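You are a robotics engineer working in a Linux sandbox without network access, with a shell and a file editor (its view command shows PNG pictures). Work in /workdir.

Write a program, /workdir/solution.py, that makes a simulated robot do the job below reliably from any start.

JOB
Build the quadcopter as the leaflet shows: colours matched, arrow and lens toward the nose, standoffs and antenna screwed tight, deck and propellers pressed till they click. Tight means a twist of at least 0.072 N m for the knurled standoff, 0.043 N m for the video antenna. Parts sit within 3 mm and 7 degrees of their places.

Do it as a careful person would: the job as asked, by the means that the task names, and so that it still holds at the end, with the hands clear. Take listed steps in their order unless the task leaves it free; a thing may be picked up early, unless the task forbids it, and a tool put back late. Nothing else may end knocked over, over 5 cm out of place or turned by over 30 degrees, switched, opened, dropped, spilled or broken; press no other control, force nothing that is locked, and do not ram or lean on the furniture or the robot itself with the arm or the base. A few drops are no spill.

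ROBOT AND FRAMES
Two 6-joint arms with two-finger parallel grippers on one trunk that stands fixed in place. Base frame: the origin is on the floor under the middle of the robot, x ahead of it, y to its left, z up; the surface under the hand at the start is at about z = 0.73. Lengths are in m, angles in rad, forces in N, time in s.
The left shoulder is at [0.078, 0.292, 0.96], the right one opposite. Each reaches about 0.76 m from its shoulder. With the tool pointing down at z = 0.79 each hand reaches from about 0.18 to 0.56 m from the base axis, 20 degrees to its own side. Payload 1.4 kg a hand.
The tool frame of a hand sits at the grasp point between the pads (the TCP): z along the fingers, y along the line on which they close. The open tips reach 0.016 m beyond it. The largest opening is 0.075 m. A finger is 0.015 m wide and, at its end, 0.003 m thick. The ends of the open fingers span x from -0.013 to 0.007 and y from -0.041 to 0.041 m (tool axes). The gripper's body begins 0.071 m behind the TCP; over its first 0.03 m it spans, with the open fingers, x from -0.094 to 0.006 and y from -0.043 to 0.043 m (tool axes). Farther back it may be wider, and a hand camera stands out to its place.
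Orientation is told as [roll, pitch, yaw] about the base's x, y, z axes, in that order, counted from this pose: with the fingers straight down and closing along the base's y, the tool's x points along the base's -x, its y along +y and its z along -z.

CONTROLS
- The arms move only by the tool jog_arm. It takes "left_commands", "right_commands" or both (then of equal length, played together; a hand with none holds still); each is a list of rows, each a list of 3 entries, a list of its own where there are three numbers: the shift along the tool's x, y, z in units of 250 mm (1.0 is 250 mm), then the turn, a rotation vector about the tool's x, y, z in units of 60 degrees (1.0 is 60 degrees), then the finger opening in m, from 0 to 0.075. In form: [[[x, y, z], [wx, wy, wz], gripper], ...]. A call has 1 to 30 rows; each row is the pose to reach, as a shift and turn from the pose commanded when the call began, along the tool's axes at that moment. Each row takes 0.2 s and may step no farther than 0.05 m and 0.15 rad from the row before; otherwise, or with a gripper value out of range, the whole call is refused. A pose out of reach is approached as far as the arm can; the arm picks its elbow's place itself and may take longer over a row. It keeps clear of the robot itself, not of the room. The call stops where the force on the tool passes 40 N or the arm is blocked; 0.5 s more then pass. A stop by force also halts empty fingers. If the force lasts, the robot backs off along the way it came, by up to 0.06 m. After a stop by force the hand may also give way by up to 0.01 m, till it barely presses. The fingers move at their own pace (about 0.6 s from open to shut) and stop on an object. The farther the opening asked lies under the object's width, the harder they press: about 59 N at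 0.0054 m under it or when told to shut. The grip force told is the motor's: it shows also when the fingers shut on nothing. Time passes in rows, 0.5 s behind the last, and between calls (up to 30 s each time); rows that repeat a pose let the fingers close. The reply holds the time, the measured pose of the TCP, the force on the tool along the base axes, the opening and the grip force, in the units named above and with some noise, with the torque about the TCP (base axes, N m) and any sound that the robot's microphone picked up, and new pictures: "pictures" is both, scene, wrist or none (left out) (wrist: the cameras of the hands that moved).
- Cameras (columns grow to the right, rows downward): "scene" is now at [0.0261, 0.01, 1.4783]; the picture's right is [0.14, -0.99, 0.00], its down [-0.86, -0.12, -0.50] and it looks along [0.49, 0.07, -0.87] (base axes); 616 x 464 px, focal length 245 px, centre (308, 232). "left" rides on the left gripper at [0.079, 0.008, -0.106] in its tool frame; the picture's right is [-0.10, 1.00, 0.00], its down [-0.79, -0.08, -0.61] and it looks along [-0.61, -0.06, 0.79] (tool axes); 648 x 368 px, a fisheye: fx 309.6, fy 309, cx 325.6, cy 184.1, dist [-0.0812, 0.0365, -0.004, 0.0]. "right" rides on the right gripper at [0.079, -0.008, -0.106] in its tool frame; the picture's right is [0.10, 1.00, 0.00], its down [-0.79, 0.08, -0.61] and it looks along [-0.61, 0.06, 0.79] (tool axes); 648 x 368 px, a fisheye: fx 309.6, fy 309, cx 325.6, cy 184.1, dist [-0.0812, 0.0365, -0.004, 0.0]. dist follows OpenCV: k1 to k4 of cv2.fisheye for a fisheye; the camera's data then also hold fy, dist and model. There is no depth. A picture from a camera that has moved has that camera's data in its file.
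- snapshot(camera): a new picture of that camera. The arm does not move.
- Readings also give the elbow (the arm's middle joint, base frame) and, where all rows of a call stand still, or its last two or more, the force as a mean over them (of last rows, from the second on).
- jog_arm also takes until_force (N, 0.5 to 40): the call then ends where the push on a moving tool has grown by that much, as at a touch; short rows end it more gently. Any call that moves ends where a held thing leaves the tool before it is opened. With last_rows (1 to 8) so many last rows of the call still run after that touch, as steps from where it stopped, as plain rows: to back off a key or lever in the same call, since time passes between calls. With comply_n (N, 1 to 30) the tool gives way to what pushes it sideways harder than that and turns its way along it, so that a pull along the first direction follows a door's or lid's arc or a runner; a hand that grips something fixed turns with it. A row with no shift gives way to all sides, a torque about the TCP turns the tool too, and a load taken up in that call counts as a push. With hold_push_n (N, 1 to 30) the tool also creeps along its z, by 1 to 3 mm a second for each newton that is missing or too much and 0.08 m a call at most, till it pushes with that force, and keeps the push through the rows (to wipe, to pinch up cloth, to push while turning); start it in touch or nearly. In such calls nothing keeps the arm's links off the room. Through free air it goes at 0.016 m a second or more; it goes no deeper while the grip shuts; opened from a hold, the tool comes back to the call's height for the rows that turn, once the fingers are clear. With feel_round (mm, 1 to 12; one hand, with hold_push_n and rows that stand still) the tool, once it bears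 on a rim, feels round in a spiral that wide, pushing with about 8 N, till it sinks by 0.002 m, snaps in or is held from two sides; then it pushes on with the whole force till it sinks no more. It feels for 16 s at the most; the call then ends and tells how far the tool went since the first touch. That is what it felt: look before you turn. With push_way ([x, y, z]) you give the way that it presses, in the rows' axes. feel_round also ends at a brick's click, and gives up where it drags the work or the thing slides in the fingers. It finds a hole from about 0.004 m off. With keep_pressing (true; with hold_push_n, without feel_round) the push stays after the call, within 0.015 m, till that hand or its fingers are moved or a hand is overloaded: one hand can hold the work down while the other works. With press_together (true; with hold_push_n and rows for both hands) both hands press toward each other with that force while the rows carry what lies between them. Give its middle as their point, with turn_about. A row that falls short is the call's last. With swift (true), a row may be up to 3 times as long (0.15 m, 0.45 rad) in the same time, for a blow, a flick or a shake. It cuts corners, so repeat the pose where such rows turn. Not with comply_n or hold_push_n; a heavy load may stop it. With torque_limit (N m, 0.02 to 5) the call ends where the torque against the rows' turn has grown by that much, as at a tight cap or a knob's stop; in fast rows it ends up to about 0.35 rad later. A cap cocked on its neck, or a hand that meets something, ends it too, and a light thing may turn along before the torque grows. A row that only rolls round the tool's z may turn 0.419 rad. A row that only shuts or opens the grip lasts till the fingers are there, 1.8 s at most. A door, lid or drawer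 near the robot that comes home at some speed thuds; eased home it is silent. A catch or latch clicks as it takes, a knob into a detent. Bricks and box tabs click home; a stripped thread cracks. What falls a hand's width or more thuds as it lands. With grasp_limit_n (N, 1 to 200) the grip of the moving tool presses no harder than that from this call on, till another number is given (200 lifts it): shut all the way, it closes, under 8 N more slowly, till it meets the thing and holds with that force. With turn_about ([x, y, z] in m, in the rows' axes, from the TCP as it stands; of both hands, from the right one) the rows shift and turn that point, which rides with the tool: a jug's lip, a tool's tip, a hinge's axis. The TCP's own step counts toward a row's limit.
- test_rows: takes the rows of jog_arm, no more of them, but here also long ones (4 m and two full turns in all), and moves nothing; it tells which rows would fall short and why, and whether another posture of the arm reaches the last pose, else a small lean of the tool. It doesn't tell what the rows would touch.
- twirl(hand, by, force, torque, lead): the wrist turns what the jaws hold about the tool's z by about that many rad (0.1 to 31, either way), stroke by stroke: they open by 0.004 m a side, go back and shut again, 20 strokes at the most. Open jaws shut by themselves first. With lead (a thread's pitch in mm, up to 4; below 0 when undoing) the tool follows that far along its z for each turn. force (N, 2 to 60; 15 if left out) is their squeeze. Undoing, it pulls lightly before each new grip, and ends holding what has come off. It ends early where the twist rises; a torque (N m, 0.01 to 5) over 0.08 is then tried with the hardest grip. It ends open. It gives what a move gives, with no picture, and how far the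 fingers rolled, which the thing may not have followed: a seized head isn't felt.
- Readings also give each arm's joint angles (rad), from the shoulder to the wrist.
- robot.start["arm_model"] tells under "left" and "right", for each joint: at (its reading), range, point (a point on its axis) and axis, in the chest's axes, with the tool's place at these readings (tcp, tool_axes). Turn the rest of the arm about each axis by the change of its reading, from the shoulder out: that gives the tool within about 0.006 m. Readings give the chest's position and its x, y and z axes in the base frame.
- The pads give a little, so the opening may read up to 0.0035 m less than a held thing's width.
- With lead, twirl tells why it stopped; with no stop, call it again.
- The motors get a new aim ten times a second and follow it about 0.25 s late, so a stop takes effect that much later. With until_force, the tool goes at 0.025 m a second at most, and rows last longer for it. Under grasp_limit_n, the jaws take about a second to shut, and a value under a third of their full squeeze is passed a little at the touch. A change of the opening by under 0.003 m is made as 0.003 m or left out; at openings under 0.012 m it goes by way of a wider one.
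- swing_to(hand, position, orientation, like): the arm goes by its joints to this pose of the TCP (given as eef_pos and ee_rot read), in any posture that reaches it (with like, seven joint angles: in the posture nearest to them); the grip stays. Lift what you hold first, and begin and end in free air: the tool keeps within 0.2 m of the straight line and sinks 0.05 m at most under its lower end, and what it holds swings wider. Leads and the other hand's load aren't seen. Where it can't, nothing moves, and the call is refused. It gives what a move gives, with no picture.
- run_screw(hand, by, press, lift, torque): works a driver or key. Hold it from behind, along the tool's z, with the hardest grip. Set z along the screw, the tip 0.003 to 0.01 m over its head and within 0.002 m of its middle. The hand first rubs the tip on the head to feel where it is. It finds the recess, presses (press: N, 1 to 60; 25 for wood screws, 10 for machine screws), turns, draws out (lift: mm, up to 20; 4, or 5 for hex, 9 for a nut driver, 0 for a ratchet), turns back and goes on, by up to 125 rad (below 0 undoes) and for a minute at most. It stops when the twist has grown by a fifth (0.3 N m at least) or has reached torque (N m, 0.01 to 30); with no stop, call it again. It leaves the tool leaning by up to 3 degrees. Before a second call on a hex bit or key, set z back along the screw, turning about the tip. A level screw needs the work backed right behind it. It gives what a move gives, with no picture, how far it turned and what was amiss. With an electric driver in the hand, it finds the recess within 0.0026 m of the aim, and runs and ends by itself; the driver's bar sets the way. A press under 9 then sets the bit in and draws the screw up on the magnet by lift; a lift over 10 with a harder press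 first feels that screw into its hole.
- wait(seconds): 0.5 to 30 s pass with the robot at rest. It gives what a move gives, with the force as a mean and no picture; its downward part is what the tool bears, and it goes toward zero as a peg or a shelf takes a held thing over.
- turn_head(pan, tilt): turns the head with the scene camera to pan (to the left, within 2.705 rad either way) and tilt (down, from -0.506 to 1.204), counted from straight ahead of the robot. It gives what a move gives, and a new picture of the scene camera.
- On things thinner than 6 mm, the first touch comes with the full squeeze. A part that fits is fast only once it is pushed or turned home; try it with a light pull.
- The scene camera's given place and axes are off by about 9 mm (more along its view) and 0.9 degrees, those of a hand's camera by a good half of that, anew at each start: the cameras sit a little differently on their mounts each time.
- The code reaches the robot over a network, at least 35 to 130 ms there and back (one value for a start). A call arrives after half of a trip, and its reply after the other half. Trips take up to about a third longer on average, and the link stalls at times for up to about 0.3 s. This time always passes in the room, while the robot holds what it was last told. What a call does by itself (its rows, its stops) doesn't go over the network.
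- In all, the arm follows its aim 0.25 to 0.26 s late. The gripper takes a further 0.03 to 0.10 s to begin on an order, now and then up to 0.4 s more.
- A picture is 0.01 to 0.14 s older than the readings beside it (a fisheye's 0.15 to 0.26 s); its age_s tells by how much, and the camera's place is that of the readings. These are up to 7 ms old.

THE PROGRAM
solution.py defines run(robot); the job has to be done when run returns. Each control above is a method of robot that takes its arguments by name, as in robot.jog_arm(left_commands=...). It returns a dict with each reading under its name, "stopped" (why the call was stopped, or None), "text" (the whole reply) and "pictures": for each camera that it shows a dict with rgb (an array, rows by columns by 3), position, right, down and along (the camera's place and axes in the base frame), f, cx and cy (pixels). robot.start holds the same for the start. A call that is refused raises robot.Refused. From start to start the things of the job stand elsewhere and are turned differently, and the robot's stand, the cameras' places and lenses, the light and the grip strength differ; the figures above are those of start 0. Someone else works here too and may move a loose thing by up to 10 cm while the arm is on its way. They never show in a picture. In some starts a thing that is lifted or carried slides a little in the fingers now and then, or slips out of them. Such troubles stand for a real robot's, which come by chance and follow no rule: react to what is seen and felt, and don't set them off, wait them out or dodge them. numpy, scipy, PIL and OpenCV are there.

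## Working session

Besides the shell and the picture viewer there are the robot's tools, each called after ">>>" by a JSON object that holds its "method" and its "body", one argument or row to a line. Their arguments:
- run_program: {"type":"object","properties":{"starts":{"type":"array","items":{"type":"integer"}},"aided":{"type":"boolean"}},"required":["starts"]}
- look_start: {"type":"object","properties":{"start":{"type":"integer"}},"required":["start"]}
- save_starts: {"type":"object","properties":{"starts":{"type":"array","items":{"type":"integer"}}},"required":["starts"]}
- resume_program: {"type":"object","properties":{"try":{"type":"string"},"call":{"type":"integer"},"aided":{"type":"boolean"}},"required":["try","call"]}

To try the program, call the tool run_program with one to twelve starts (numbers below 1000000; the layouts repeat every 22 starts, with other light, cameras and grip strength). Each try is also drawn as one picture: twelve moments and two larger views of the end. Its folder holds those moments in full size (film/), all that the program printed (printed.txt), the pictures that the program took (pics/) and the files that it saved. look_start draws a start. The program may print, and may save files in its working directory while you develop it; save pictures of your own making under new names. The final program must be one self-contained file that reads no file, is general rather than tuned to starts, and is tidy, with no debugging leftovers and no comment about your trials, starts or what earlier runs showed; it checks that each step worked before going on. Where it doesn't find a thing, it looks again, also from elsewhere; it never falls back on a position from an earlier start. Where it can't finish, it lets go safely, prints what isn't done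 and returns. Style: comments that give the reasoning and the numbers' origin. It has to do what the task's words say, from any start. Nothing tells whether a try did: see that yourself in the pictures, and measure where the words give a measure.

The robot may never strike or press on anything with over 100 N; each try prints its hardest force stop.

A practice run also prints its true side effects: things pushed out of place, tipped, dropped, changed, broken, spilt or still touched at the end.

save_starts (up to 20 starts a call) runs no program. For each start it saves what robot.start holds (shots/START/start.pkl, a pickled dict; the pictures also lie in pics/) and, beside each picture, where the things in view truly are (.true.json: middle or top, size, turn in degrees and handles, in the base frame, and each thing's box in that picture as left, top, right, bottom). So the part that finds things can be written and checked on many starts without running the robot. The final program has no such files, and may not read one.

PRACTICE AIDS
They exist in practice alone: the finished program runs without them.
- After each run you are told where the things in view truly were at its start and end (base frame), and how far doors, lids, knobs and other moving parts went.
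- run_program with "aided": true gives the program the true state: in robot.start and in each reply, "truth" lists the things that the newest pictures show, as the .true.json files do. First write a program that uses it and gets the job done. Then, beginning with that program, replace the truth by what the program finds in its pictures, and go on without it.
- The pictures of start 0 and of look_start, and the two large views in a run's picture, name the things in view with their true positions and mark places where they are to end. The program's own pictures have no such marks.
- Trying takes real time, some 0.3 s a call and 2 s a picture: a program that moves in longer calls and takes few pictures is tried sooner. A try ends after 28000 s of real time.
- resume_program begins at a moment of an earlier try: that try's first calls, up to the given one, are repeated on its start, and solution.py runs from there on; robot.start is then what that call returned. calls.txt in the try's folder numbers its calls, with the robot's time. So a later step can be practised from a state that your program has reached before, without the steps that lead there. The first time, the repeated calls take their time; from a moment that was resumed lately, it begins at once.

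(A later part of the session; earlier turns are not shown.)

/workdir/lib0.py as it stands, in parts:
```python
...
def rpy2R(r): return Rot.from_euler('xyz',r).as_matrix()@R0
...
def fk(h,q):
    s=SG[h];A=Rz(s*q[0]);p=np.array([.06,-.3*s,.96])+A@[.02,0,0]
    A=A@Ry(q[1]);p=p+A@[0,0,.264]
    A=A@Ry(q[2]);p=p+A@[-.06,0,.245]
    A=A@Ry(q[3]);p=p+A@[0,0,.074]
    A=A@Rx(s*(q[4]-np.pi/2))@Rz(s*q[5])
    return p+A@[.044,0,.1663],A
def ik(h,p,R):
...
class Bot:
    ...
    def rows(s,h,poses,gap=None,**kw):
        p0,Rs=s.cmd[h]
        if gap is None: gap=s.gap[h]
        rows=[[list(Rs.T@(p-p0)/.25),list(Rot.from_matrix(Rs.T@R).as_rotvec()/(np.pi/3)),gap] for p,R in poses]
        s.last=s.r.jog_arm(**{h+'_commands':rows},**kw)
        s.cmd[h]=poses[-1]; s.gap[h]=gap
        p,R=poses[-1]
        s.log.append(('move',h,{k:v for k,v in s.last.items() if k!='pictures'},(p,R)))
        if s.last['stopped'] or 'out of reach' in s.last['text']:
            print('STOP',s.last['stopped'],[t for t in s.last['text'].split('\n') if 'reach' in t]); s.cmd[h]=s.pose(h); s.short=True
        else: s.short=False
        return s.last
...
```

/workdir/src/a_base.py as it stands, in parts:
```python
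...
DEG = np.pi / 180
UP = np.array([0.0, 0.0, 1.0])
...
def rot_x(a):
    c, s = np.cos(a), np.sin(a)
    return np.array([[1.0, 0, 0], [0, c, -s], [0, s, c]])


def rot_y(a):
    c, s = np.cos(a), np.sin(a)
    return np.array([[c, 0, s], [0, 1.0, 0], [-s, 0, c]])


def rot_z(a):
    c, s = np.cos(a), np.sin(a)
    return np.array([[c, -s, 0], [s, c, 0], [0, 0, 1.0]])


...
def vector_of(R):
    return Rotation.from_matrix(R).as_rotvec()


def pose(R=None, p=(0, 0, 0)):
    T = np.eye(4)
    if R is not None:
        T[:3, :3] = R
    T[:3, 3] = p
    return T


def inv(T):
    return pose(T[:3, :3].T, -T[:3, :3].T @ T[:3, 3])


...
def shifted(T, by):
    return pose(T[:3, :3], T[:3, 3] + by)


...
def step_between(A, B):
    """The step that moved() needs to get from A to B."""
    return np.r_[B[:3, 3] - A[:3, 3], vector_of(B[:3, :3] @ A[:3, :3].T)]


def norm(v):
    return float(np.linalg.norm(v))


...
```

```bash
cd /workdir
cat > t.py <<'E'
from lib0 import *
np.set_printoptions(precision=1,suppress=True,linewidth=170)
L=pickle.load(open('runs/005_start12/log.pkl','rb'))
pc=pq=None
for i,l in enumerate(L):
    if l[0]=='move' and l[1]=='right':
        c=ik('right',*l[3]);q=ik('right',np.array(l[2]['right_eef_pos']),rpy2R(l[2]['right_ee_rot']));qj=np.delete(l[2]['right_joint angles'],2)
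        if pc is not None and (178<i<215 or 34<i<50): print(i,'dc',(c-pc)*1e3,'dq',(q-pq)*1e3,'e',(c-q)*1e3,'q-qj',(q-qj)*1e3)
        pc,pq=c,q
print(L[36][2]['text'])
E
python3 t.py | cut -c1-230
```

```text
35 dc [  863.1  1306.1 -1370.2    64.1     0.  -1536.9] dq [  859.   1303.9 -1359.5    46.1     0.2 -1535. ] e [ -3.9   4.6   6.2  -1.3  -0.2 -12.9] q-qj [ 0.1 -1.1  2.7 -2.5  0.   1. ]
36 dc [   0.    18.6  122.3 -140.9    0.     0. ] dq [  -0.4   19.1  109.2 -128.3   -0.    -0.4] e [ -3.5   4.1  19.3 -13.9  -0.2 -12.5] q-qj [-0.4 -1.   2.9 -2.8  0.   0.6]
38 dc [   0.   -18.6 -122.3  140.9    0.     0. ] dq [ -0.7  -2.  -86.6 122.1  -0.   -7.8] e [ -2.8 -12.5 -16.5   4.9  -0.2  -4.7] q-qj [-1.1  0.  -1.6  0.3  0.  -1.2]
39 dc [-335.1 -154.8  325.1 -259.  -695.3  447. ] dq [-336.6 -150.9  299.7 -248.2 -687.8  434.8] e [ -1.3 -16.4   8.9  -5.9  -7.7   7.4] q-qj [-0.7  0.1  0.   0.1  2.2 -0.3]
40 dc [  -0.    47.2   71.3 -118.5    0.    -0. ] dq [   2.5   11.    81.7 -133.    -2.1    8.4] e [-3.8 19.8 -1.5  8.7 -5.6 -1. ] q-qj [ 0.8 -2.8  6.7 -5.9  0.1  1.1]
42 dc [  0.  -47.2 -71.3 118.5  -0.    0. ] dq [ -1.7  -2.3 -67.9 122.1   0.5  -1.3] e [ -2.1 -25.2  -4.8   5.1  -6.2   0.4] q-qj [-1.  -0.1 -0.2  1.1  0.7 -2.3]
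43 dc [ 222.7  -86.1  124.1 -260.5  532.5  966.2] dq [ 215.9  -98.4  117.8 -252.9  523.6  962.7] e [  4.7 -12.8   1.4  -2.5   2.7   3.8] q-qj [-0.  -0.5  2.6 -1.8  0.3  0.4]
44 dc [   0.    49.4   70.6 -120.     0.     0. ] dq [   1.1   17.6   70.7 -122.9   -1.4   -1.7] e [ 3.6 19.   1.3  0.4  4.1  5.5] q-qj [-0.9  1.1 -1.7  0.3 -1.1 -1.2]
46 dc [ -0.  -49.4 -70.6 120.    0.    0. ] dq [ -2.2  -9.  -51.4 113.9   0.   -0.3] e [  5.8 -21.4 -17.9   6.5   4.1   5.9] q-qj [ 0.9  1.  -3.1  3.2 -1.1  0.4]
47 dc [ 122.1 -407.5  824.4 -769.5  403.9  763. ] dq [ 120.9 -415.   799.7 -757.4  400.2  761.1] e [  6.9 -13.9   6.9  -5.6   7.7   7.7] q-qj [-1.1  1.  -0.4  0.8 -0.8  0.5]
48 dc [  -0.    95.    38.8 -133.8   -0.     0. ] dq [   3.4   64.    47.6 -137.1    0.5    0.5] e [ 3.4 17.1 -1.9 -2.2  7.2  7.2] q-qj [-0.7 -1.   1.2 -1.4 -1.3 -1. ]
179 dc [ -303.2 -1044.8  1023.2   412.1  -596.9 -1281.7] dq [ -304.2 -1064.2  1036.2   404.8  -589.6 -1277.7] e [ 3.5 -4.   8.8  3.2 -4.6 -1.5] q-qj [-0.5  0.4  0.3 -1.1 -0.6 -1.5]
180 dc [ 724.   813.1 -388.  -425.1    0.   424. ] dq [ 725.5  800.6 -374.  -416.5   -4.7  418.5] e [ 2.   8.6 -5.1 -5.5  0.2  4. ] q-qj [-0.   0.9 -0.7  1.4 -0.4 -0. ]
181 dc [40. -0.  0. -0.  0.  0.] dq [ 39.9  -0.1   2.7 -12.7  -1.2   3.9] e [ 2.1  8.7 -7.8  7.3  1.3  0.1] q-qj [-0.1  0.8 -1.   0.7 -1.6  0.9]
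182 dc [-20.  -0.   0.  -0.   0.   0.] dq [-11.7   0.3   0.5   4.2  -0.4   1.3] e [-6.2  8.4 -8.3  3.   1.7 -1.2] q-qj [ 0.1  0.1  0.4 -0.1  0.   0.1]
183 dc [-20.   0.  -0.   0.   0.  -0.] dq [-22.6  -0.9   2.1  -2.8   4.2   0.4] e [ -3.6   9.4 -10.4   5.9  -2.4  -1.6] q-qj [ 0.6 -0.8  2.5 -0.9  0.2 -1.4]
185 dc [-10.  -0.   0.  -0.   0.   0.] dq [-9.7  0.6 -2.   3.5  0.8  0.3] e [-3.9  8.7 -8.4  2.4 -3.2 -1.9] q-qj [-0.2 -0.2  0.5  0.5  0.  -1.2]
186 dc [-10.   0.   0.   0.   0.   0.] dq [-11.9   0.6  -2.2  -0.4  -0.8   1.1] e [-2.   8.2 -6.2  2.8 -2.4 -3. ] q-qj [-0.1  0.3  0.3  0.2 -0.8 -0.1]
187 dc [-10.   0.  -0.   0.   0.  -0.] dq [-11.6  -1.5   1.8  -2.3   0.1  -3.6] e [-0.4  9.7 -8.   5.1 -2.6  0.6] q-qj [ 0.3 -1.2  2.1 -0.1 -0.6 -1.7]
188 dc [-10.  -0.   0.  -0.   0.   0.] dq [-10.2   0.2   0.1  -0.3   0.    0.8] e [-0.2  9.5 -8.1  5.4 -2.6 -0.2] q-qj [-0.9 -1.   2.2 -0.5 -0.6  1.1]
189 dc [20. -0.  0. -0.  0. -0.] dq [14.6  0.2 -0.4  0.2 -0.  -1.4] e [ 5.2  9.3 -7.7  5.2 -2.6  1.2] q-qj [-0.3 -0.8  1.8 -0.3 -0.7 -0.3]
190 dc [20.  0. -0.  0.  0. -0.] dq [21.  -0.4 -0.2 -1.4  0.2  2. ] e [ 4.3  9.7 -7.5  6.7 -2.7 -0.7] q-qj [-0.3 -1.1  1.7 -1.7 -0.5 -0.3]
192 dc [ 0. 40.  0. -0.  0.  0.] dq [-1.3 39.6 -5.   2.5  0.  -1.3] e [ 5.5 10.  -2.5  4.2 -2.7  0.6] q-qj [ 0.4 -0.5  1.6 -1.2 -0.5 -1.6]
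193 dc [ -0. -20.   0.  -0.   0.  -0.] dq [-2.1  1.5 -3.1  3.6 -0.2 -0.2] e [  7.7 -11.5   0.6   0.6  -2.6   0.7] q-qj [-0.7  1.  -1.5  0.4 -0.6  0.2]
194 dc [  0. -20.  -0.   0.   0.  -0.] dq [  0.9 -10.7   1.4  -4.7   1.1   0.9] e [  6.8 -20.8  -0.8   5.2  -3.7  -0.2] q-qj [ 0.1  1.3 -1.1  1.7  0.5  1.1]
196 dc [  0. -10.   0.  -0.   0.   0.] dq [ 0.8 -9.2 -0.2 -0.7 -1.2 -1.2] e [  6.1 -21.6  -0.6   6.   -2.5   1.1] q-qj [-0.1  0.1 -1.3  2.  -0.7 -0.1]
197 dc [ -0. -10.   0.   0.   0.   0.] dq [  0.7 -14.6   1.6  -2.1   0.2   0.6] e [  5.4 -17.   -2.2   8.   -2.7   0.4] q-qj [ 0.5 -0.5  0.4 -0.1 -0.5  0.5]
198 dc [  0. -10.   0.   0.   0.  -0.] dq [ 0.7 -9.2  0.4  3.8  0.4  0.7] e [  4.8 -17.7  -2.7   4.2  -3.1  -0.2] q-qj [-0.8 -0.7  0.8 -1.3 -0.1  1.2]
199 dc [ -0. -10.  -0.   0.   0.  -0.] dq [ 0.2 -9.2 -6.   3.3  1.   0.2] e [  4.6 -18.5   3.4   0.9  -4.1  -0.4] q-qj [ 1.4  1.  -2.2  2.   0.9  1.4]
200 dc [-0. 20.  0. -0.  0.  0.] dq [ 0.6  0.9  0.3 -1.3 -2.  -1.4] e [ 4.   0.6  3.1  2.2 -2.1  1. ] q-qj [-0.   1.9  0.   0.7 -1.1 -0. ]
201 dc [ 0. 20. -0.  0.  0. -0.] dq [-0.7 12.6  0.2  1.4  0.9 -0.6] e [ 4.6  8.1  2.9  0.8 -2.9  1.6] q-qj [-0.7  0.5  0.2  0.1 -0.3 -0.7]
203 dc [-0. -0. 40. -0.  0. -0.] dq [-1.6 -0.6 41.5 -4.7  0.1  0.4] e [ 6.2  8.7  1.4  5.6 -3.1  1.2] q-qj [-0.2 -0.1  1.7 -0.6 -0.1 -0.3]
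204 dc [  0.   0. -20.  -0.   0.   0.] dq [ 2.3  2.  -9.1  2.1  0.4  0.3] e [ 3.9  6.7 -9.5  3.5 -3.5  0.9] q-qj [ 0.  -0.2 -0.4 -0.5  0.3  0. ]
205 dc [  0.  -0. -20.   0.   0.  -0.] dq [ -0.7  -1.2 -19.7  -0.3  -1.3  -0.7] e [ 4.7  7.9 -9.8  3.7 -2.2  1.7] q-qj [-0.7 -1.4  0.9 -0.8 -0.1 -0.7]
207 dc [  0.   0. -10.  -0.   0.   0.] dq [  0.3   3.1 -16.6   3.6   1.8   0.3] e [ 4.4  4.8 -3.2  0.1 -3.9  1.4] q-qj [-0.4  1.7 -0.7  0.8  0.7 -0.5]
208 dc [  0.   0. -10.   0.   0.  -0.] dq [  1.5   0.  -10.3  -0.7  -0.1   1.5] e [ 2.9  4.8 -2.9  0.8 -3.9 -0.1] q-qj [ 1.1 -0.2  1.  -0.9  0.7  1. ]
209 dc [ -0.  -0. -10.   0.   0.  -0.] dq [ -0.2   2.3 -13.    3.6  -0.4  -0.3] e [ 3.1  2.5  0.1 -2.8 -3.4  0.1] q-qj [-1.2  0.  -1.   0.7  0.2 -1.2]
210 dc [  0.   0. -10.   0.   0.   0.] dq [-1.2 -0.4 -5.8 -2.  -2.3  0.8] e [ 4.3  2.9 -4.1 -0.8 -1.1 -0.6] q-qj [-0.4 -0.4  2.3 -1.3  0.9 -0.5]
211 dc [ 0.  0. 20.  0.  0.  0.] dq [-2.3  0.8 11.2 -4.   0.3 -0.3] e [ 6.6  2.1  4.6  3.2 -1.4 -0.3] q-qj [ 0.3  0.4 -0.5 -0.3 -0.8  1.3]
212 dc [-0. -0. 20.  0.  0. -0.] dq [ 3.8 -0.9 15.7  3.4  1.5 -0.2] e [ 2.8  3.   9.  -0.2 -3.  -0.1] q-qj [-0.9 -0.5 -0.8  1.1 -0.2 -0.9]
214 dc [-0. -0.  0. 40.  0. -0.] dq [-0.6  0.5  8.  38.7  1.1  1.4] e [ 3.4  2.5  1.   1.  -4.1 -1.5] q-qj [ 0.5 -0.  -1.8 -0.1  0.9  0.5]
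clock: 54.6
left_eef_pos: [0.2428, 0.3829, 0.9701]
left_ee_rot: [0.007, -0.007, 0.003]
left_ft_force: [1.3, 0.4, 0.5]
left_mean force: [0.95, -0.13, 0.74]
left_wrist_torque: [0.01, 0.02, 0.02]
left_finger_gap: 0.075
left_finger_force: 0.0
left_joint angles: [-0.347, -0.124, 0.0, 1.979, 1.278, 1.576, -0.344]
left_elbow: [0.0479, 0.2961, 1.222]
right_eef_pos: [0.5412, -0.0708, 0.7928]
right_ee_rot: [-0.009, 0.003, 2.391]
right_ft_force: [-1.6, 0.3, 0.4]
right_mean force: [-0.82, -0.28, 0.4]
right_wrist_torque: [0.0, 0.01, -0.04]
right_finger_gap: 0.075
right_finger_force: 0.1
right_joint angles: [0.524, 1.192, 0.0, 0.716, 1.225, 1.571, -1.868]
right_elbow: [0.29, -0.1671, 1.0581]
right joints allow a turn about the tool's z of: [0.349, -0.175]
chest position: [0.0, -0.0002, 0.9599]
chest axes: [[1.0, 0.0, 0.0], [0.0, 1.0, 0.0], [0.0, 0.0, 1.0]]
head pan, tilt: [0.0, 1.0]
```

```bash
cd /workdir; cat > t.py <<'E'
from lib0 import *
np.set_printoptions(precision=1,suppress=True,linewidth=170)
NOM={'left':(np.array([[-0.09747,-0.787,-0.6092],[0.99524,-0.07716,-0.05956],[-0.00013,-0.61211,0.79077]]),(0.0795,0.0076,-0.106)),'right':(np.array([[0.09744,-0.78697,-0.60925],[0.99524,0.07681,0.05996],[-0.00039,-0.6122,0.79071]]),(0.0794,-0.0079,-0.1067))}
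for run in ('12','34'):
  L=pickle.load(open(f'runs/005_start{run}/log.pkl','rb'))
  pc=pq=None;D=[];C=[];idle=[]
  for i,l in enumerate(L):
    if l[0]=='move' and l[1]=='right':
        c=ik('right',*l[3]);q=np.delete(l[2]['right_joint angles'],2);p,R=fk('right',q);D.append(p-l[2]['right_eef_pos']);idle.append(np.delete(l[2]['left_joint angles'],2))
        if pc is not None and (180<i<247) and run=='12': print(i,'dc',(c-pc).round(3)*1e3,'dq',((q-pq)*1e3).round().astype(int),'e',((c-q)*1e3).round().astype(int))
        pc,pq=c,q
    if l[0]=='snap' and l[1]=='right':
        P=l[2]['pictures']['right'];Rc=np.array([P['right'],P['down'],P['along']]).T
        C.append(np.r_[P['position']-p-R@NOM['right'][1],Rot.from_matrix(Rc@(R@NOM['right'][0]).T).as_rotvec()])
  print('fk-pos',np.mean(D,0)*1e4,np.std(D,0)*1e4,'cam',np.mean(C,0)*1e4,np.std(C,0)*1e4,'idle',np.std(idle[20:],0)*1e4)
print(P['position'],repr(P['right']),P.keys(),P['age_s'] if 'age_s' in P else '')
E
python3 t.py | sed 's/\. / /g; s/  */ /g' | cut -c1-150
```

```text
181 dc [40 -0 0 -0 0 0.] dq [ 40 0 3 -12 0 3] e [ 2 10 -9 8 0 1]
182 dc [-20 -0 0 -0 0 0.] dq [-12 1 -1 5 -2 2] e [-6 9 -8 3 2 -1]
183 dc [-20 0 -0 0 0 -0.] dq [-23 0 0 -2 4 2] e [-3 9 -8 5 -2 -3]
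185 dc [-10 -0 0 -0 0 0.] dq [-9 0 0 2 1 0] e [-4 9 -8 3 -3 -3]
186 dc [-10 0 0 0 0 0.] dq [-12 0 -2 0 0 0] e [-2 9 -6 3 -3 -3]
187 dc [-10 0 -0 0 0 -0.] dq [-12 0 0 -2 0 -2] e [ 0 9 -6 5 -3 -1]
188 dc [-10 -0 0 -0 0 0.] dq [-9 0 0 0 0 -2] e [-1 9 -6 5 -3 1]
189 dc [20 -0 0 -0 0 -0.] dq [14 0 0 0 0 0] e [ 5 9 -6 5 -3 1]
190 dc [20 0 -0 0 0 -0.] dq [21 0 0 0 0 2] e [ 4 9 -6 5 -3 -1]
192 dc [ 0 40 0 -0 0 0.] dq [-2 39 -5 2 0 0] e [ 6 10 -1 3 -3 -1]
193 dc [ -0 -20 0 -0 0 -0.] dq [-1 0 0 2 0 -2] e [ 7 -10 -1 1 -3 1]
194 dc [ 0 -20 -0 0 0 -0.] dq [ 0 -11 1 -6 0 0] e [ 7 -19 -2 7 -3 1]
196 dc [ 0 -10 0 -0 0 0.] dq [ 1 -8 0 -1 0 0] e [ 6 -21 -2 8 -3 1]
197 dc [ -0 -10 0 0 0 0.] dq [ 0 -14 0 0 0 0] e [ 6 -17 -2 8 -3 1]
198 dc [ 0 -10 0 0 0 -0.] dq [ 2 -9 0 5 0 0] e [ 4 -18 -2 3 -3 1]
199 dc [ -0 -10 -0 0 0 -0.] dq [ -2 -11 -3 0 0 0] e [ 6 -17 1 3 -3 1]
200 dc [-0 20 0 -0 0 0.] dq [ 2 0 -2 0 0 0] e [ 4 3 3 3 -3 1]
201 dc [ 0 20 -0 0 0 -0.] dq [ 0 14 0 2 0 0] e [ 4 9 3 1 -3 1]
203 dc [-0 -0 40 -0 0 -0.] dq [-2 0 40 -4 0 0] e [ 6 9 3 5 -3 1]
204 dc [ 0 0 -20 -0 0 0.] dq [ 2 2 -7 2 0 0] e [ 4 7 -10 3 -3 1]
205 dc [ 0 -0 -20 0 0 -0.] dq [ 0 0 -21 0 -1 0] e [ 4 7 -9 3 -2 1]
207 dc [ 0 0 -10 -0 0 0.] dq [ 0 0 -15 2 1 0] e [ 4 7 -4 1 -3 1]
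208 dc [ 0 0 -10 0 0 -0.] dq [ 0 2 -12 1 0 0] e [ 4 5 -2 0 -3 1]
209 dc [ -0 -0 -10 0 0 -0.] dq [ 2 2 -11 2 0 2] e [ 2 3 -1 -2 -3 -1]
210 dc [ 0 0 -10 0 0 0.] dq [-2 0 -9 0 -3 0] e [ 4 3 -2 -2 0 -1]
211 dc [ 0 0 20 0 0 0.] dq [-3 0 14 -5 2 -2] e [ 7 3 4 3 -2 1]
212 dc [-0 -0 20 0 0 -0.] dq [ 5 0 16 2 1 2] e [ 2 3 8 1 -3 -1]
214 dc [-0 -0 0 40 0 -0.] dq [-2 0 9 40 0 0] e [ 4 3 -1 1 -3 -1]
215 dc [ 0 -0 0 -20 0 0.] dq [ 0 0 3 -23 0 0] e [ 4 3 -4 4 -3 -1]
216 dc [ 0 0 -0 -20 0 -0.] dq [ 0 0 0 -16 -1 0] e [ 4 3 -4 0 -2 -1]
218 dc [ 0 0 0 -10 0 0.] dq [ 2 0 -3 -3 1 0] e [ 2 3 -1 -7 -3 -1]
219 dc [ 0 -0 0 -10 0 0.] dq [ 0 0 0 -14 -1 0] e [ 2 3 -1 -3 -2 -1]
220 dc [ 0 0 -0 -10 0 -0.] dq [-2 0 -2 -5 0 0] e [ 4 3 1 -8 -2 -1]
221 dc [ -0 0 -0 -10 0 -0.] dq [ 0 0 0 -19 0 0] e [ 4 3 1 1 -2 -1]
222 dc [ 0 -0 0 20 0 0.] dq [ 0 0 0 12 0 0] e [ 4 3 1 9 -2 -1]
223 dc [-0 0 -0 20 0 -0.] dq [ 0 0 0 24 1 0] e [ 4 3 1 5 -3 -1]
225 dc [ 0 0 0 0 40 0.] dq [-2 0 0 0 33 -2] e [6 3 1 5 4 1]
226 dc [ 0 0 0 0 -20 -0.] dq [ 4 0 0 0 -8 2] e [ 2 3 1 5 -8 -1]
227 dc [ 0 0 0 0 -20 0.] dq [ 0 0 2 0 -18 0] e [ 2 3 -1 5 -10 -1]
229 dc [ 0 0 0 0 -10 0.] dq [ 0 0 0 0 -14 0] e [ 2 3 -1 5 -6 -1]
230 dc [ 0 0 0 0 -10 -0.] dq [ 0 0 0 0 -7 0] e [ 2 3 -1 5 -9 -1]
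231 dc [ -0 -0 0 -0 -10 -0.] dq [ 0 0 0 0 -8 0] e [ 2 3 -1 5 -11 -1]
232 dc [ 0 0 0 -0 -10 0.] dq [ -2 0 0 -2 -14 0] e [ 4 3 -1 7 -7 -1]
233 dc [ 0 -0 -0 0 20 -0.] dq [ 0 0 0 4 14 0] e [ 4 3 -1 3 -1 -1]
234 dc [ 0 0 0 0 20 0.] dq [ 2 0 0 2 14 0] e [ 2 3 -1 1 5 -1]
236 dc [ 0 0 0 0 0 40.] dq [ 0 0 0 0 5 31] e [ 2 3 -1 1 0 8]
237 dc [ 0 0 0 0 0 -20.] dq [-2 0 0 -2 -2 -7] e [ 4 3 -1 3 2 -5]
238 dc [ 0 0 0 0 0 -20.] dq [ 0 0 0 0 4 -19] e [ 4 3 -1 3 -2 -6]
240 dc [ 0 0 0 0 0 -10.] dq [ 0 0 0 -2 0 -10] e [ 4 3 -1 5 -2 -6]
241 dc [ 0 0 0 0 0 -10.] dq [ 0 0 0 0 0 -12] e [ 4 3 -1 5 -2 -4]
242 dc [ 0 0 0 0 0 -10.] dq [ 0 0 0 0 0 -13] e [ 4 3 -1 5 -2 -1]
243 dc [ 0 0 0 0 0 -10.] dq [ 0 0 0 0 0 -3] e [ 4 3 -1 5 -2 -8]
244 dc [ 0 0 0 0 0 20.] dq [2 0 0 0 0 9] e [ 2 3 -1 5 -2 3]
245 dc [ 0 0 0 0 0 20.] dq [-2 0 0 0 0 17] e [ 4 3 -1 5 -2 6]
fk-pos [ 0 -0 0.1] [2.8 2.9 2.4] cam [-0.9 -4.9 0.2 9.3 -3.3 -7.4] [ 2.6 2.9 2.3 9.5 11.5 9.3] idle [2.9 6.4 4.2 2.6 5 0 ]
fk-pos [0.3 0.4 0.5] [2.7 2.8 3 ] cam [ 5.4 -1.6 -0.4 -2.2 -8.4 4.9] [ 3.2 2.6 2.8 8.9 14.1 11 ] idle [8.8 7 6.9 4.5 0.8 6.9]
[ 0.3 -0.2 0.9] array([-0.4, 0.9, -0 ]) dict_keys(['position', 'right', 'down', 'along', 'f', 'cx', 'cy', 'fy', 'dist', 'model', 'age_s', 'rgb']) 0.19
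```

```bash
cd /workdir; cat > t.py <<'E'
from lib0 import *
np.set_printoptions(precision=2,suppress=True,linewidth=170)
def J(h,q):
    p,R=fk(h,q);o=[]
    for k in range(6):
        d=np.zeros(6);d[k]=1e-6;p2,R2=fk(h,q+d);o.append(np.r_[p2-p,Rot.from_matrix(R2@R.T).as_rotvec()]/1e-6)
    return np.array(o).T
for run in ('005_start12','005_start34','004_start7','006_start7'):
 L=pickle.load(open(f'runs/{run}/log.pkl','rb'))
 for h in('right','left'):
  E=[];T=[];Q=[];DQ=[];pq=None
  for i,l in enumerate(L):
    if l[0]=='move' and l[1]==h:
        r=l[2];c=ik(h,*l[3]);q=np.delete(r[h+'_joint angles'],2)
        if not r['stopped'] and 'reach' not in r['text'] and pq is not None and (np.abs(c-q).max()<.04):
            E.append(c-q);T.append(J(h,q).T@np.r_[r.get(h+'_mean force',r[h+'_ft_force']),r[h+'_wrist_torque']]);Q.append(q);DQ.append(q-pq)
        pq=q
  E=np.array(E);T=np.array(T);DQ=np.array(DQ)
  if len(E)<20: continue
  print(run,h,len(E),'K',np.array([np.polyfit(E[:,k],T[:,k],1)[0] for k in range(6)]),'corr',np.array([np.corrcoef(E[:,k],T[:,k])[0,1] for k in range(6)]))
  for s in(1,-1): print('   dir',s,'mean',np.array([E[s*DQ[:,k]>.02,k].mean() for k in range(6)])*1e3,'sd',np.array([E[s*DQ[:,k]>.02,k].std() for k in range(6)])*1e3)
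  if run=='005_start12' and h=='right':
    Q=np.array(Q);reach=.264*np.sin(Q[:,1])+.12*np.sin(Q[:,1]+Q[:,2])
    for s in(1,-1):
        k=s*DQ[:,1]>.01;print(s,np.polyfit(reach[k],E[k,1]*1e3,1),np.std(E[k,1]*1e3-np.polyval(np.polyfit(reach[k],E[k,1]*1e3,1),reach[k])))
E
python3 t.py; cat runs/006_start7/out.txt | tail -12 | cut -c1-200
```

```text
005_start12 right 141 K [ -3.77 -12.86 -20.63   1.36   1.29  -3.79] corr [-0.08 -0.41 -0.33  0.02  0.07 -0.39]
   dir 1 mean [ 3.92 13.9   3.46  7.07  5.86  1.99] sd [5.25 6.55 6.92 7.06 3.58 6.8 ]
   dir -1 mean [ -2.18  -3.87  -9.48  -0.73  -2.42 -10.92] sd [3.33 6.59 8.51 6.55 4.82 4.52]
1 [-16.54  17.22] 6.458371234757723
-1 [-72.39   7.22] 5.794439662634727
005_start12 left 25 K [  7.87 -18.03 -28.56   9.33  -1.92  -4.13] corr [ 0.11 -0.71 -0.53  0.27 -0.11 -0.29]
   dir 1 mean [ 0.27 10.39  4.93  3.35  5.98  3.39] sd [1.28 4.6  5.11 5.14 1.45 4.55]
   dir -1 mean [ -2.79 -10.28  -6.8   -5.79  -4.8   -0.44] sd [3.73 4.91 4.6  6.34 2.31 2.77]
005_start34 right 141 K [-4.1  -6.97 -8.58 -1.6  -1.7  -1.8 ] corr [-0.08 -0.26 -0.17 -0.04 -0.13 -0.16]
   dir 1 mean [ 5.51 16.29  0.54 11.95  4.36  4.53] sd [ 3.43  8.99 10.71 11.35  3.86  5.22]
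   dir -1 mean [  0.2   -1.05 -12.64   1.97  -2.85  -6.79] sd [ 3.55 10.35 13.81  9.88  5.97  3.08]
005_start34 left 25 K [-24.05 -17.26 -22.69   5.48  -0.04  -6.  ] corr [-0.33 -0.55 -0.46  0.16 -0.   -0.47]
   dir 1 mean [ 4.77 10.32  5.66  4.73  5.98  8.39] sd [0.91 3.76 7.02 7.71 0.92 2.39]
   dir -1 mean [-3.19 -9.01 -9.66 -7.96 -4.2  -6.44] sd [1.92 4.37 7.34 7.53 1.76 2.7 ]
chest axes: [[1.0, 0.0, 0.0], [0.0, 1.0, 0.0], [0.0, 0.0, 1.0]]
head pan, tilt: [0.251, 1.073]
0 [0.3614, -0.1391, 0.7495] [0.005, -0.004, 0.002] [0.9, -0.4, -0.4]
0.002 [0.3614, -0.139, 0.7494] [0.005, -0.004, 0.003] [0.8, -0.5, 1.0]
0.004 [0.3618, -0.1388, 0.7492] [0.005, -0.005, 0.003] [-1.0, -0.4, 1.7]
0.006 [0.3619, -0.139, 0.7491] [0.005, -0.005, 0.002] [0.0, -0.1, 3.2]
0.008 [0.3616, -0.139, 0.7486] [0.005, -0.005, 0.003] [-0.8, 0.2, 1.8]
0.012 [0.3614, -0.139, 0.746] [0.005, -0.004, 0.003] [-0.2, -0.2, 3.8]
0.016 [0.3613, -0.1389, 0.7458] [0.005, -0.004, 0.003] [-1.8, -1.3, 7.1]
0.008 [0.3613, -0.1389, 0.7461] [0.005, -0.004, 0.003] [0.2, 0.5, 1.7]
0 [0.3592, -0.1402, 0.7469] [0.0, 0.005, 0.004] [0.3, -0.2, -0.2]
-0.008 [0.3559, -0.1412, 0.751] [-0.005, 0.017, 0.003] [0.7, 0.6, -1.7]
```

```bash
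cd /workdir; cat > t.py <<'E'
from lib0 import *
np.set_printoptions(precision=1,suppress=True,linewidth=170)
for run in ('005_start12','005_start34','005_start56','004_start7'):
 L=pickle.load(open(f'runs/{run}/log.pkl','rb'));h='right';E=[];DQ=[];pq=None;Q=[]
 for i,l in enumerate(L):
    if l[0]=='move' and l[1]==h:
        r=l[2];c=ik(h,*l[3]);q=np.delete(r[h+'_joint angles'],2)
        if r['stopped'] or 'reach' in r['text']: break
        if pq is not None: E.append(c-q);DQ.append(q-pq);Q.append(q)
        pq=q
 E=np.array(E)*1e3;DQ=np.array(DQ);Q=np.array(Q);print(run,i,len(E))
 for s in(1,-1): print('   dir',s,'mean',np.array([E[s*DQ[:,k]>.02,k].mean() for k in range(6)]),'sd',np.array([E[s*DQ[:,k]>.02,k].std() for k in range(6)]))
 if run[-2:]=='34':
   for k in(1,2,3): print(k,' '.join('%s%d(%.1f)'%('+-'[int(d<0)],e,q) if 0 else '%s:%d'%('+-'[int(d<0)],e) for e,d,q in zip(E[:,k],DQ[:,k],Q[:,k]) if abs(d)>.02))
E
python3 t.py 2>/dev/null
```

```text
005_start12 63 21
   dir 1 mean [ 2.6 11.5  5.7  5.5  5.1  6.4] sd [3.8 7.6 7.4 5.4 1.6 3. ]
   dir -1 mean [ -3.3 -12.8  -7.9  -3.7  -6.5  -9.6] sd [1.3 2.2 8.9 5.1 2.1 2.2]
005_start34 63 21
   dir 1 mean [ 4.3  8.6 11.3 -1.4  6.1  8.6] sd [2.  9.7 8.7 9.8 2.3 2.6]
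   dir -1 mean [ -0.8 -14.5   0.8  -7.4  -7.5  -3.1] sd [ 2.2  3.7 18.7  5.6  2.9  0.7]
1 +:-12 -:-11 +:12 -:-19 -:-10 +:19 -:-12 +:15 +:4 -:-21 +:11 -:-13 +:9 -:-13
2 -:39 +:15 -:-30 +:-1 +:7 -:-12 +:9 +:16 -:9 +:6 +:0 -:-7 -:-9 +:19 -:13 +:21 +:28 -:8 +:9 +:3 -:-4
3 +:-18 -:-9 +:12 -:1 -:1 +:6 -:-10 -:-11 +:-10 -:-2 -:-5 +:2 +:9 -:-6 +:-6 -:-14 -:-18 +:-9 -:-7 -:-6 +:2
005_start56 63 21
   dir 1 mean [4.1 7.3 5.2 2.8 7.4 6.4] sd [ 0.7 11.4  8.9 13.7  1.7  3.7]
   dir -1 mean [ -3.3 -15.2  -6.9  -4.7  -6.2  -7.1] sd [ 1.3  7.9 23.   8.   1.3  0.3]
004_start7 94 8
   dir 1 mean [ 3.5 10.8  1.8  7.   8.   4.8] sd [0.7 0.6 2.  2.7 1.1 2.2]
   dir -1 mean [  nan  -8.2 -10.   -2.7  -6.8  -2.1] sd [nan 1.2 2.7 2.  0.  0. ]
```

```bash
cd /workdir; cat > src/d_arm.py <<'E'


# ---------------------------------------------------------------------------
# The arms. Links and joint ranges are those of robot.start["arm_model"].
# ---------------------------------------------------------------------------

JOINT_LOW = np.array([-2.583, -1.536, 0.035, -1.536, 0.035, -2.059])
JOINT_HIGH = np.array([3.019, 2.059, 3.054, 1.536, 3.107, 2.059])
LINKS = np.array([(0.02, 0, 0), (0, 0, 0.264), (-0.06, 0, 0.245), (0, 0, 0.074), (0.044, 0, 0.1663)])
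# How far a joint trails its aim while it moves (rad): its friction over its stiffness.
TRAIL = np.array([0.0038, 0.011, 0.0065, 0.005, 0.006, 0.005])
WIDEST = 0.075


class Arm:
    """The kinematics of one arm, its readings, and what it was last told."""

    def __init__(self, name, reply):
        self.name = name
        self.side = 1 if name == "right" else -1
        self.base = np.array([0.06, -0.3 * self.side, 0.96])
        self.read(reply)
        self.aim, self.opening = self.q.copy(), min(self.gap, WIDEST)
        # The aim's lead over the joint at which it begins to move up, and down.
        self.lead_up, self.lead_down = TRAIL.copy(), -TRAIL

    def chain(self, q):
        """Points on the six joint axes, the axes, and the tool's pose."""
        A = rot_z(self.side * q[0])
        p = self.base + A @ LINKS[0]
        points, axes = [self.base], [self.side * UP]
        for k in (1, 2, 3):
            points.append(p)
            axes.append(A[:, 1])
            A = A @ rot_y(q[k])
            p = p + A @ LINKS[k]
        B = A @ rot_x(self.side * (q[4] - np.pi / 2)) @ rot_z(self.side * q[5])
        axes += [self.side * A[:, 0], self.side * B[:, 2]]
        return np.array(points + [p, p]), np.array(axes), pose(B, p + B @ LINKS[4])

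    def forward(self, q):
        return self.chain(q)[2]

    def jacobian(self, q, point):
        points, axes, _ = self.chain(q)
        return np.vstack([np.cross(axes, point - points).T, axes.T])

    def inverse(self, T):
        """The elbow-up joint angles for a tool pose, or None out of reach."""
        wrist = T[:3, 3] - T[:3, :3] @ LINKS[4] - self.base
        heading = np.arctan2(wrist[1], wrist[0])
        M = rot_z(-heading) @ T[:3, :3]
        pitch = np.arctan2(M[0, 2], M[2, 2]) % (2 * np.pi)
        out = np.hypot(wrist[0], wrist[1]) - LINKS[0, 0] - LINKS[3, 2] * np.sin(pitch)
        up = wrist[2] - LINKS[3, 2] * np.cos(pitch)
        a, b = LINKS[1, 2], np.hypot(LINKS[2, 0], LINKS[2, 2])
        cos = (out * out + up * up - a * a - b * b) / (2 * a * b)
        if abs(cos) >= 1:
            return None
        bend = np.arccos(cos)
        shoulder = np.arctan2(out, up) - np.arctan2(b * np.sin(bend), a + b * cos)
        elbow = bend + np.arctan2(-LINKS[2, 0], LINKS[2, 2])
        return np.array([self.side * heading, shoulder, elbow, pitch - shoulder - elbow,
                         np.pi / 2 - self.side * np.arcsin(M[1, 2]), self.side * np.arctan2(M[1, 0], M[1, 1])])

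    def read(self, reply):
        """The joints read in steps of 1.5 mrad; the TCP's place, given to 0.1 mm, refines them."""
        q = np.delete(reply[self.name + "_joint angles"], 2)
        p = self.forward(q)[:3, 3]
        J = self.jacobian(q, p)[:3]
        miss = np.array(reply[self.name + "_eef_pos"]) - p
        self.q = q + J.T @ np.linalg.solve(J @ J.T + np.eye(3) * 0.1 ** 2, miss)
        self.gap = reply[self.name + "_finger_gap"]
        self.squeeze = reply[self.name + "_finger_force"]
        self.force = np.array(reply.get(self.name + "_mean force") or reply[self.name + "_ft_force"])
        self.torque = np.array(reply[self.name + "_wrist_torque"])

    def aims_along(self, path):
        """Aims that draw each joint along the path against its friction; one that is there is left alone."""
        aims, aim, at = [], self.aim, self.q
        for q in path:
            moves = np.abs(q - at) > 0.0005
            aim = np.where(moves, q + np.where(q > at, self.lead_up, self.lead_down), aim)
            at = np.where(moves, q, at)
            aims.append(aim)
        return aims

    def learn(self, way):
        """After a move through free air, in which each joint last went the given way."""
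        lead = np.clip(self.aim - self.q, -0.06, 0.06)
        change = np.where(way > 0, lead - self.lead_up, np.where(way < 0, lead - self.lead_down, 0))
        self.lead_up, self.lead_down = self.lead_up + 0.7 * change, self.lead_down + 0.7 * change

    def fill(self, aims):
        """The aims with more between them, so that no row passes 0.05 m or 0.15 rad."""
        rows, last = [], self.aim
        for aim in aims:
            for n in range(1, 200):
                between = np.linspace(last, aim, n + 1)
                poses = [self.forward(q) for q in between]
                steps = np.array([step_between(A, B) for A, B in zip(poses, poses[1:])]).reshape(-1, 2, 3)
                if (np.linalg.norm(steps, axis=2) < (0.048, 0.144)).all():
                    break
            rows += list(between[1:])
            last = aim
        return rows

    def rows(self, aims, opening):
        back = inv(self.forward(self.aim))
        poses = [back @ self.forward(aim) for aim in aims]
        return [[(T[:3, 3] / 0.25).tolist(), (vector_of(T[:3, :3]) / (60 * DEG)).tolist(), float(opening)]
                for T in poses]
E
cat > rec.py <<'E'


import pickle, time
class Recorder:
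    def __init__(s, robot):
        s.robot=robot; s.start=robot.start; s.Refused=robot.Refused; s.n=0
        s.f=open('calls.pkl','wb'); s.put('start',{},robot.start)
    def put(s,name,kw,r):
        if isinstance(r,dict):
            r=dict(r); r['pictures']={c:{**p,'rgb':cv2.imencode('.png',p['rgb'])[1]} for c,p in r.get('pictures',{}).items()}
        pickle.dump((name,kw,r,time.time(),time.process_time()),s.f); s.f.flush()
    def __getattr__(s,name):
        def call(**kw):
            s.n+=1
            try: r=getattr(s.robot,name)(**kw)
            except s.Refused as e: s.put(name,kw,str(e)); raise
            s.put(name,kw,r); return r
        return call
E
cat > ex2.py <<'E'
def run(robot):
    robot=Recorder(robot)
    arms=[Arm(n,robot.start) for n in('left','right')];log=[]
    def go(goals,hold=1,**kw):
        A={a:a.fill(a.aims_along(p)) for a,p in goals.items()};n=max(len(x) for x in A.values())+hold
        A={a:x+[x[-1]]*(n-len(x)) for a,x in A.items()};way={a:(p[-1]-([a.q]+p)[-2]) for a,p in goals.items()}
        for k in range(0,n,30):
            r=robot.jog_arm(**{a.name+'_commands':a.rows(x[k:k+30],a.opening) for a,x in A.items()},**(kw if k+30>=n else {}))
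            for a in A: a.aim=A[a][k:k+30][-1]
        for a in A:
            q0=a.q;a.read(r)
            if r['stopped'] or 'out of reach' in r['text']: print('STOP',r['stopped']);a.aim=a.q.copy()
            else: a.learn(np.where(np.abs(way[a])>.0005,way[a],0))
            log.append((a.name,goals[a][-1],q0,a.aim,a.q))
        return r
    D=np.diag([-1.,1,-1])
    def view(a,x,y,t,z=1.07,yaw=0):
        R=rot_z(-a.side*yaw*DEG)@rot_y(-t*DEG)@D
        return a.inverse(pose(R,np.array([x,-a.side*y,z])-R@[.079,0,-.106]))
    for x,y,t,yaw in((.16,.16,0,0),(.30,.15,5,0),(.40,.16,14,0),(.43,.22,26,0),(.42,.37,26,8),(.38,.38,14,8),(.28,.39,5,8),(.17,.38,0,8)):
        go({a:[view(a,x,y,t,yaw=yaw)] for a in arms},pictures='wrist')
    robot.turn_head(pan=0,tilt=1.0)
    rng=np.random.default_rng(1)
    for x,y in((.38,.13),(.48,.2)):
        T={a:pose(rot_z(rng.uniform(-1,1))@D,(x,-a.side*y,.90)) for a in arms}
        for k in range(3):
            for a in arms: T[a]=shifted(T[a],np.r_[rng.normal(0,.002,2),-.004])
            for it in range(4): go({a:[a.inverse(T[a])] for a in arms},hold=it%2*0)
    pickle.dump(log,open('log.pkl','wb'))
E
cat src/a_base.py src/d_arm.py rec.py ex2.py > solution.py
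python3 - <<'E'
exec(open('solution.py').read())
st=pickle.load(open('shots/0/start.pkl','rb'));D=np.diag([-1.,1,-1])
for n in('left','right'):
  a=Arm(n,st);print(a.q,a.forward(a.q)[:3,3],st[n+'_eef_pos'])
  for x,y,t,yaw in((.16,.16,0,0),(.30,.15,5,0),(.40,.16,14,0),(.43,.22,26,0),(.42,.37,26,8),(.38,.38,14,8),(.28,.39,5,8),(.17,.38,0,8)):
    R=rot_z(-a.side*yaw*DEG)@rot_y(-t*DEG)@D;T=pose(R,np.array([x,-a.side*y,1.07])-R@[.079,0,-.106]);q=a.inverse(T);print(T[:3,3].round(3),None if q is None else q.round(2))
E
(for i in $(seq 1 120); do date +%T; top -b -n1 | sed -n 8,11p; sleep 5; done > /tmp/top.log 2>&1 &)
```

```text
[0.43498795 0.09650254 1.57282829 1.47635594 1.57800707 0.43304985] [0.28327856 0.17721125 1.01811544] [0.2833, 0.1772, 1.0181]
[0.239 0.16  0.964] [ 0.56 -0.03  1.92  1.25  1.57  0.56]
[0.388 0.15  0.971] [0.4  0.43 1.33 1.31 1.6  0.4 ]
[0.502 0.16  0.986] [0.3  0.83 0.62 1.47 1.64 0.3 ]
[0.547 0.22  1.009] [0.17 0.71 0.77 1.22 1.65 0.16]
[0.536 0.386 1.009] [-0.18  0.64  0.89  1.17  1.55 -0.04]
[0.481 0.394 0.986] [-0.22  0.6   1.    1.3   1.55 -0.08]
[0.367 0.402 0.971] [-0.31  0.28  1.52  1.25  1.56 -0.17]
[0.248 0.391 0.964] [-0.4  -0.08  1.96  1.26  1.57 -0.26]
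[0.5719189  0.32335755 1.43666695 1.37535716 1.5760918  0.56894646] [ 0.31691198 -0.10748783  0.98251338] [0.3169, -0.1075, 0.9825]
[ 0.239 -0.16   0.964] [ 0.56 -0.03  1.92  1.25  1.57  0.56]
[ 0.388 -0.15   0.971] [0.4  0.43 1.33 1.31 1.6  0.4 ]
[ 0.502 -0.16   0.986] [0.3  0.83 0.62 1.47 1.64 0.3 ]
[ 0.547 -0.22   1.009] [0.17 0.71 0.77 1.22 1.65 0.16]
[ 0.536 -0.386  1.009] [-0.18  0.64  0.89  1.17  1.55 -0.04]
[ 0.481 -0.394  0.986] [-0.22  0.6   1.    1.3   1.55 -0.08]
[ 0.367 -0.402  0.971] [-0.31  0.28  1.52  1.25  1.56 -0.17]
[ 0.248 -0.391  0.964] [-0.4  -0.08  1.96  1.26  1.57 -0.26]
```

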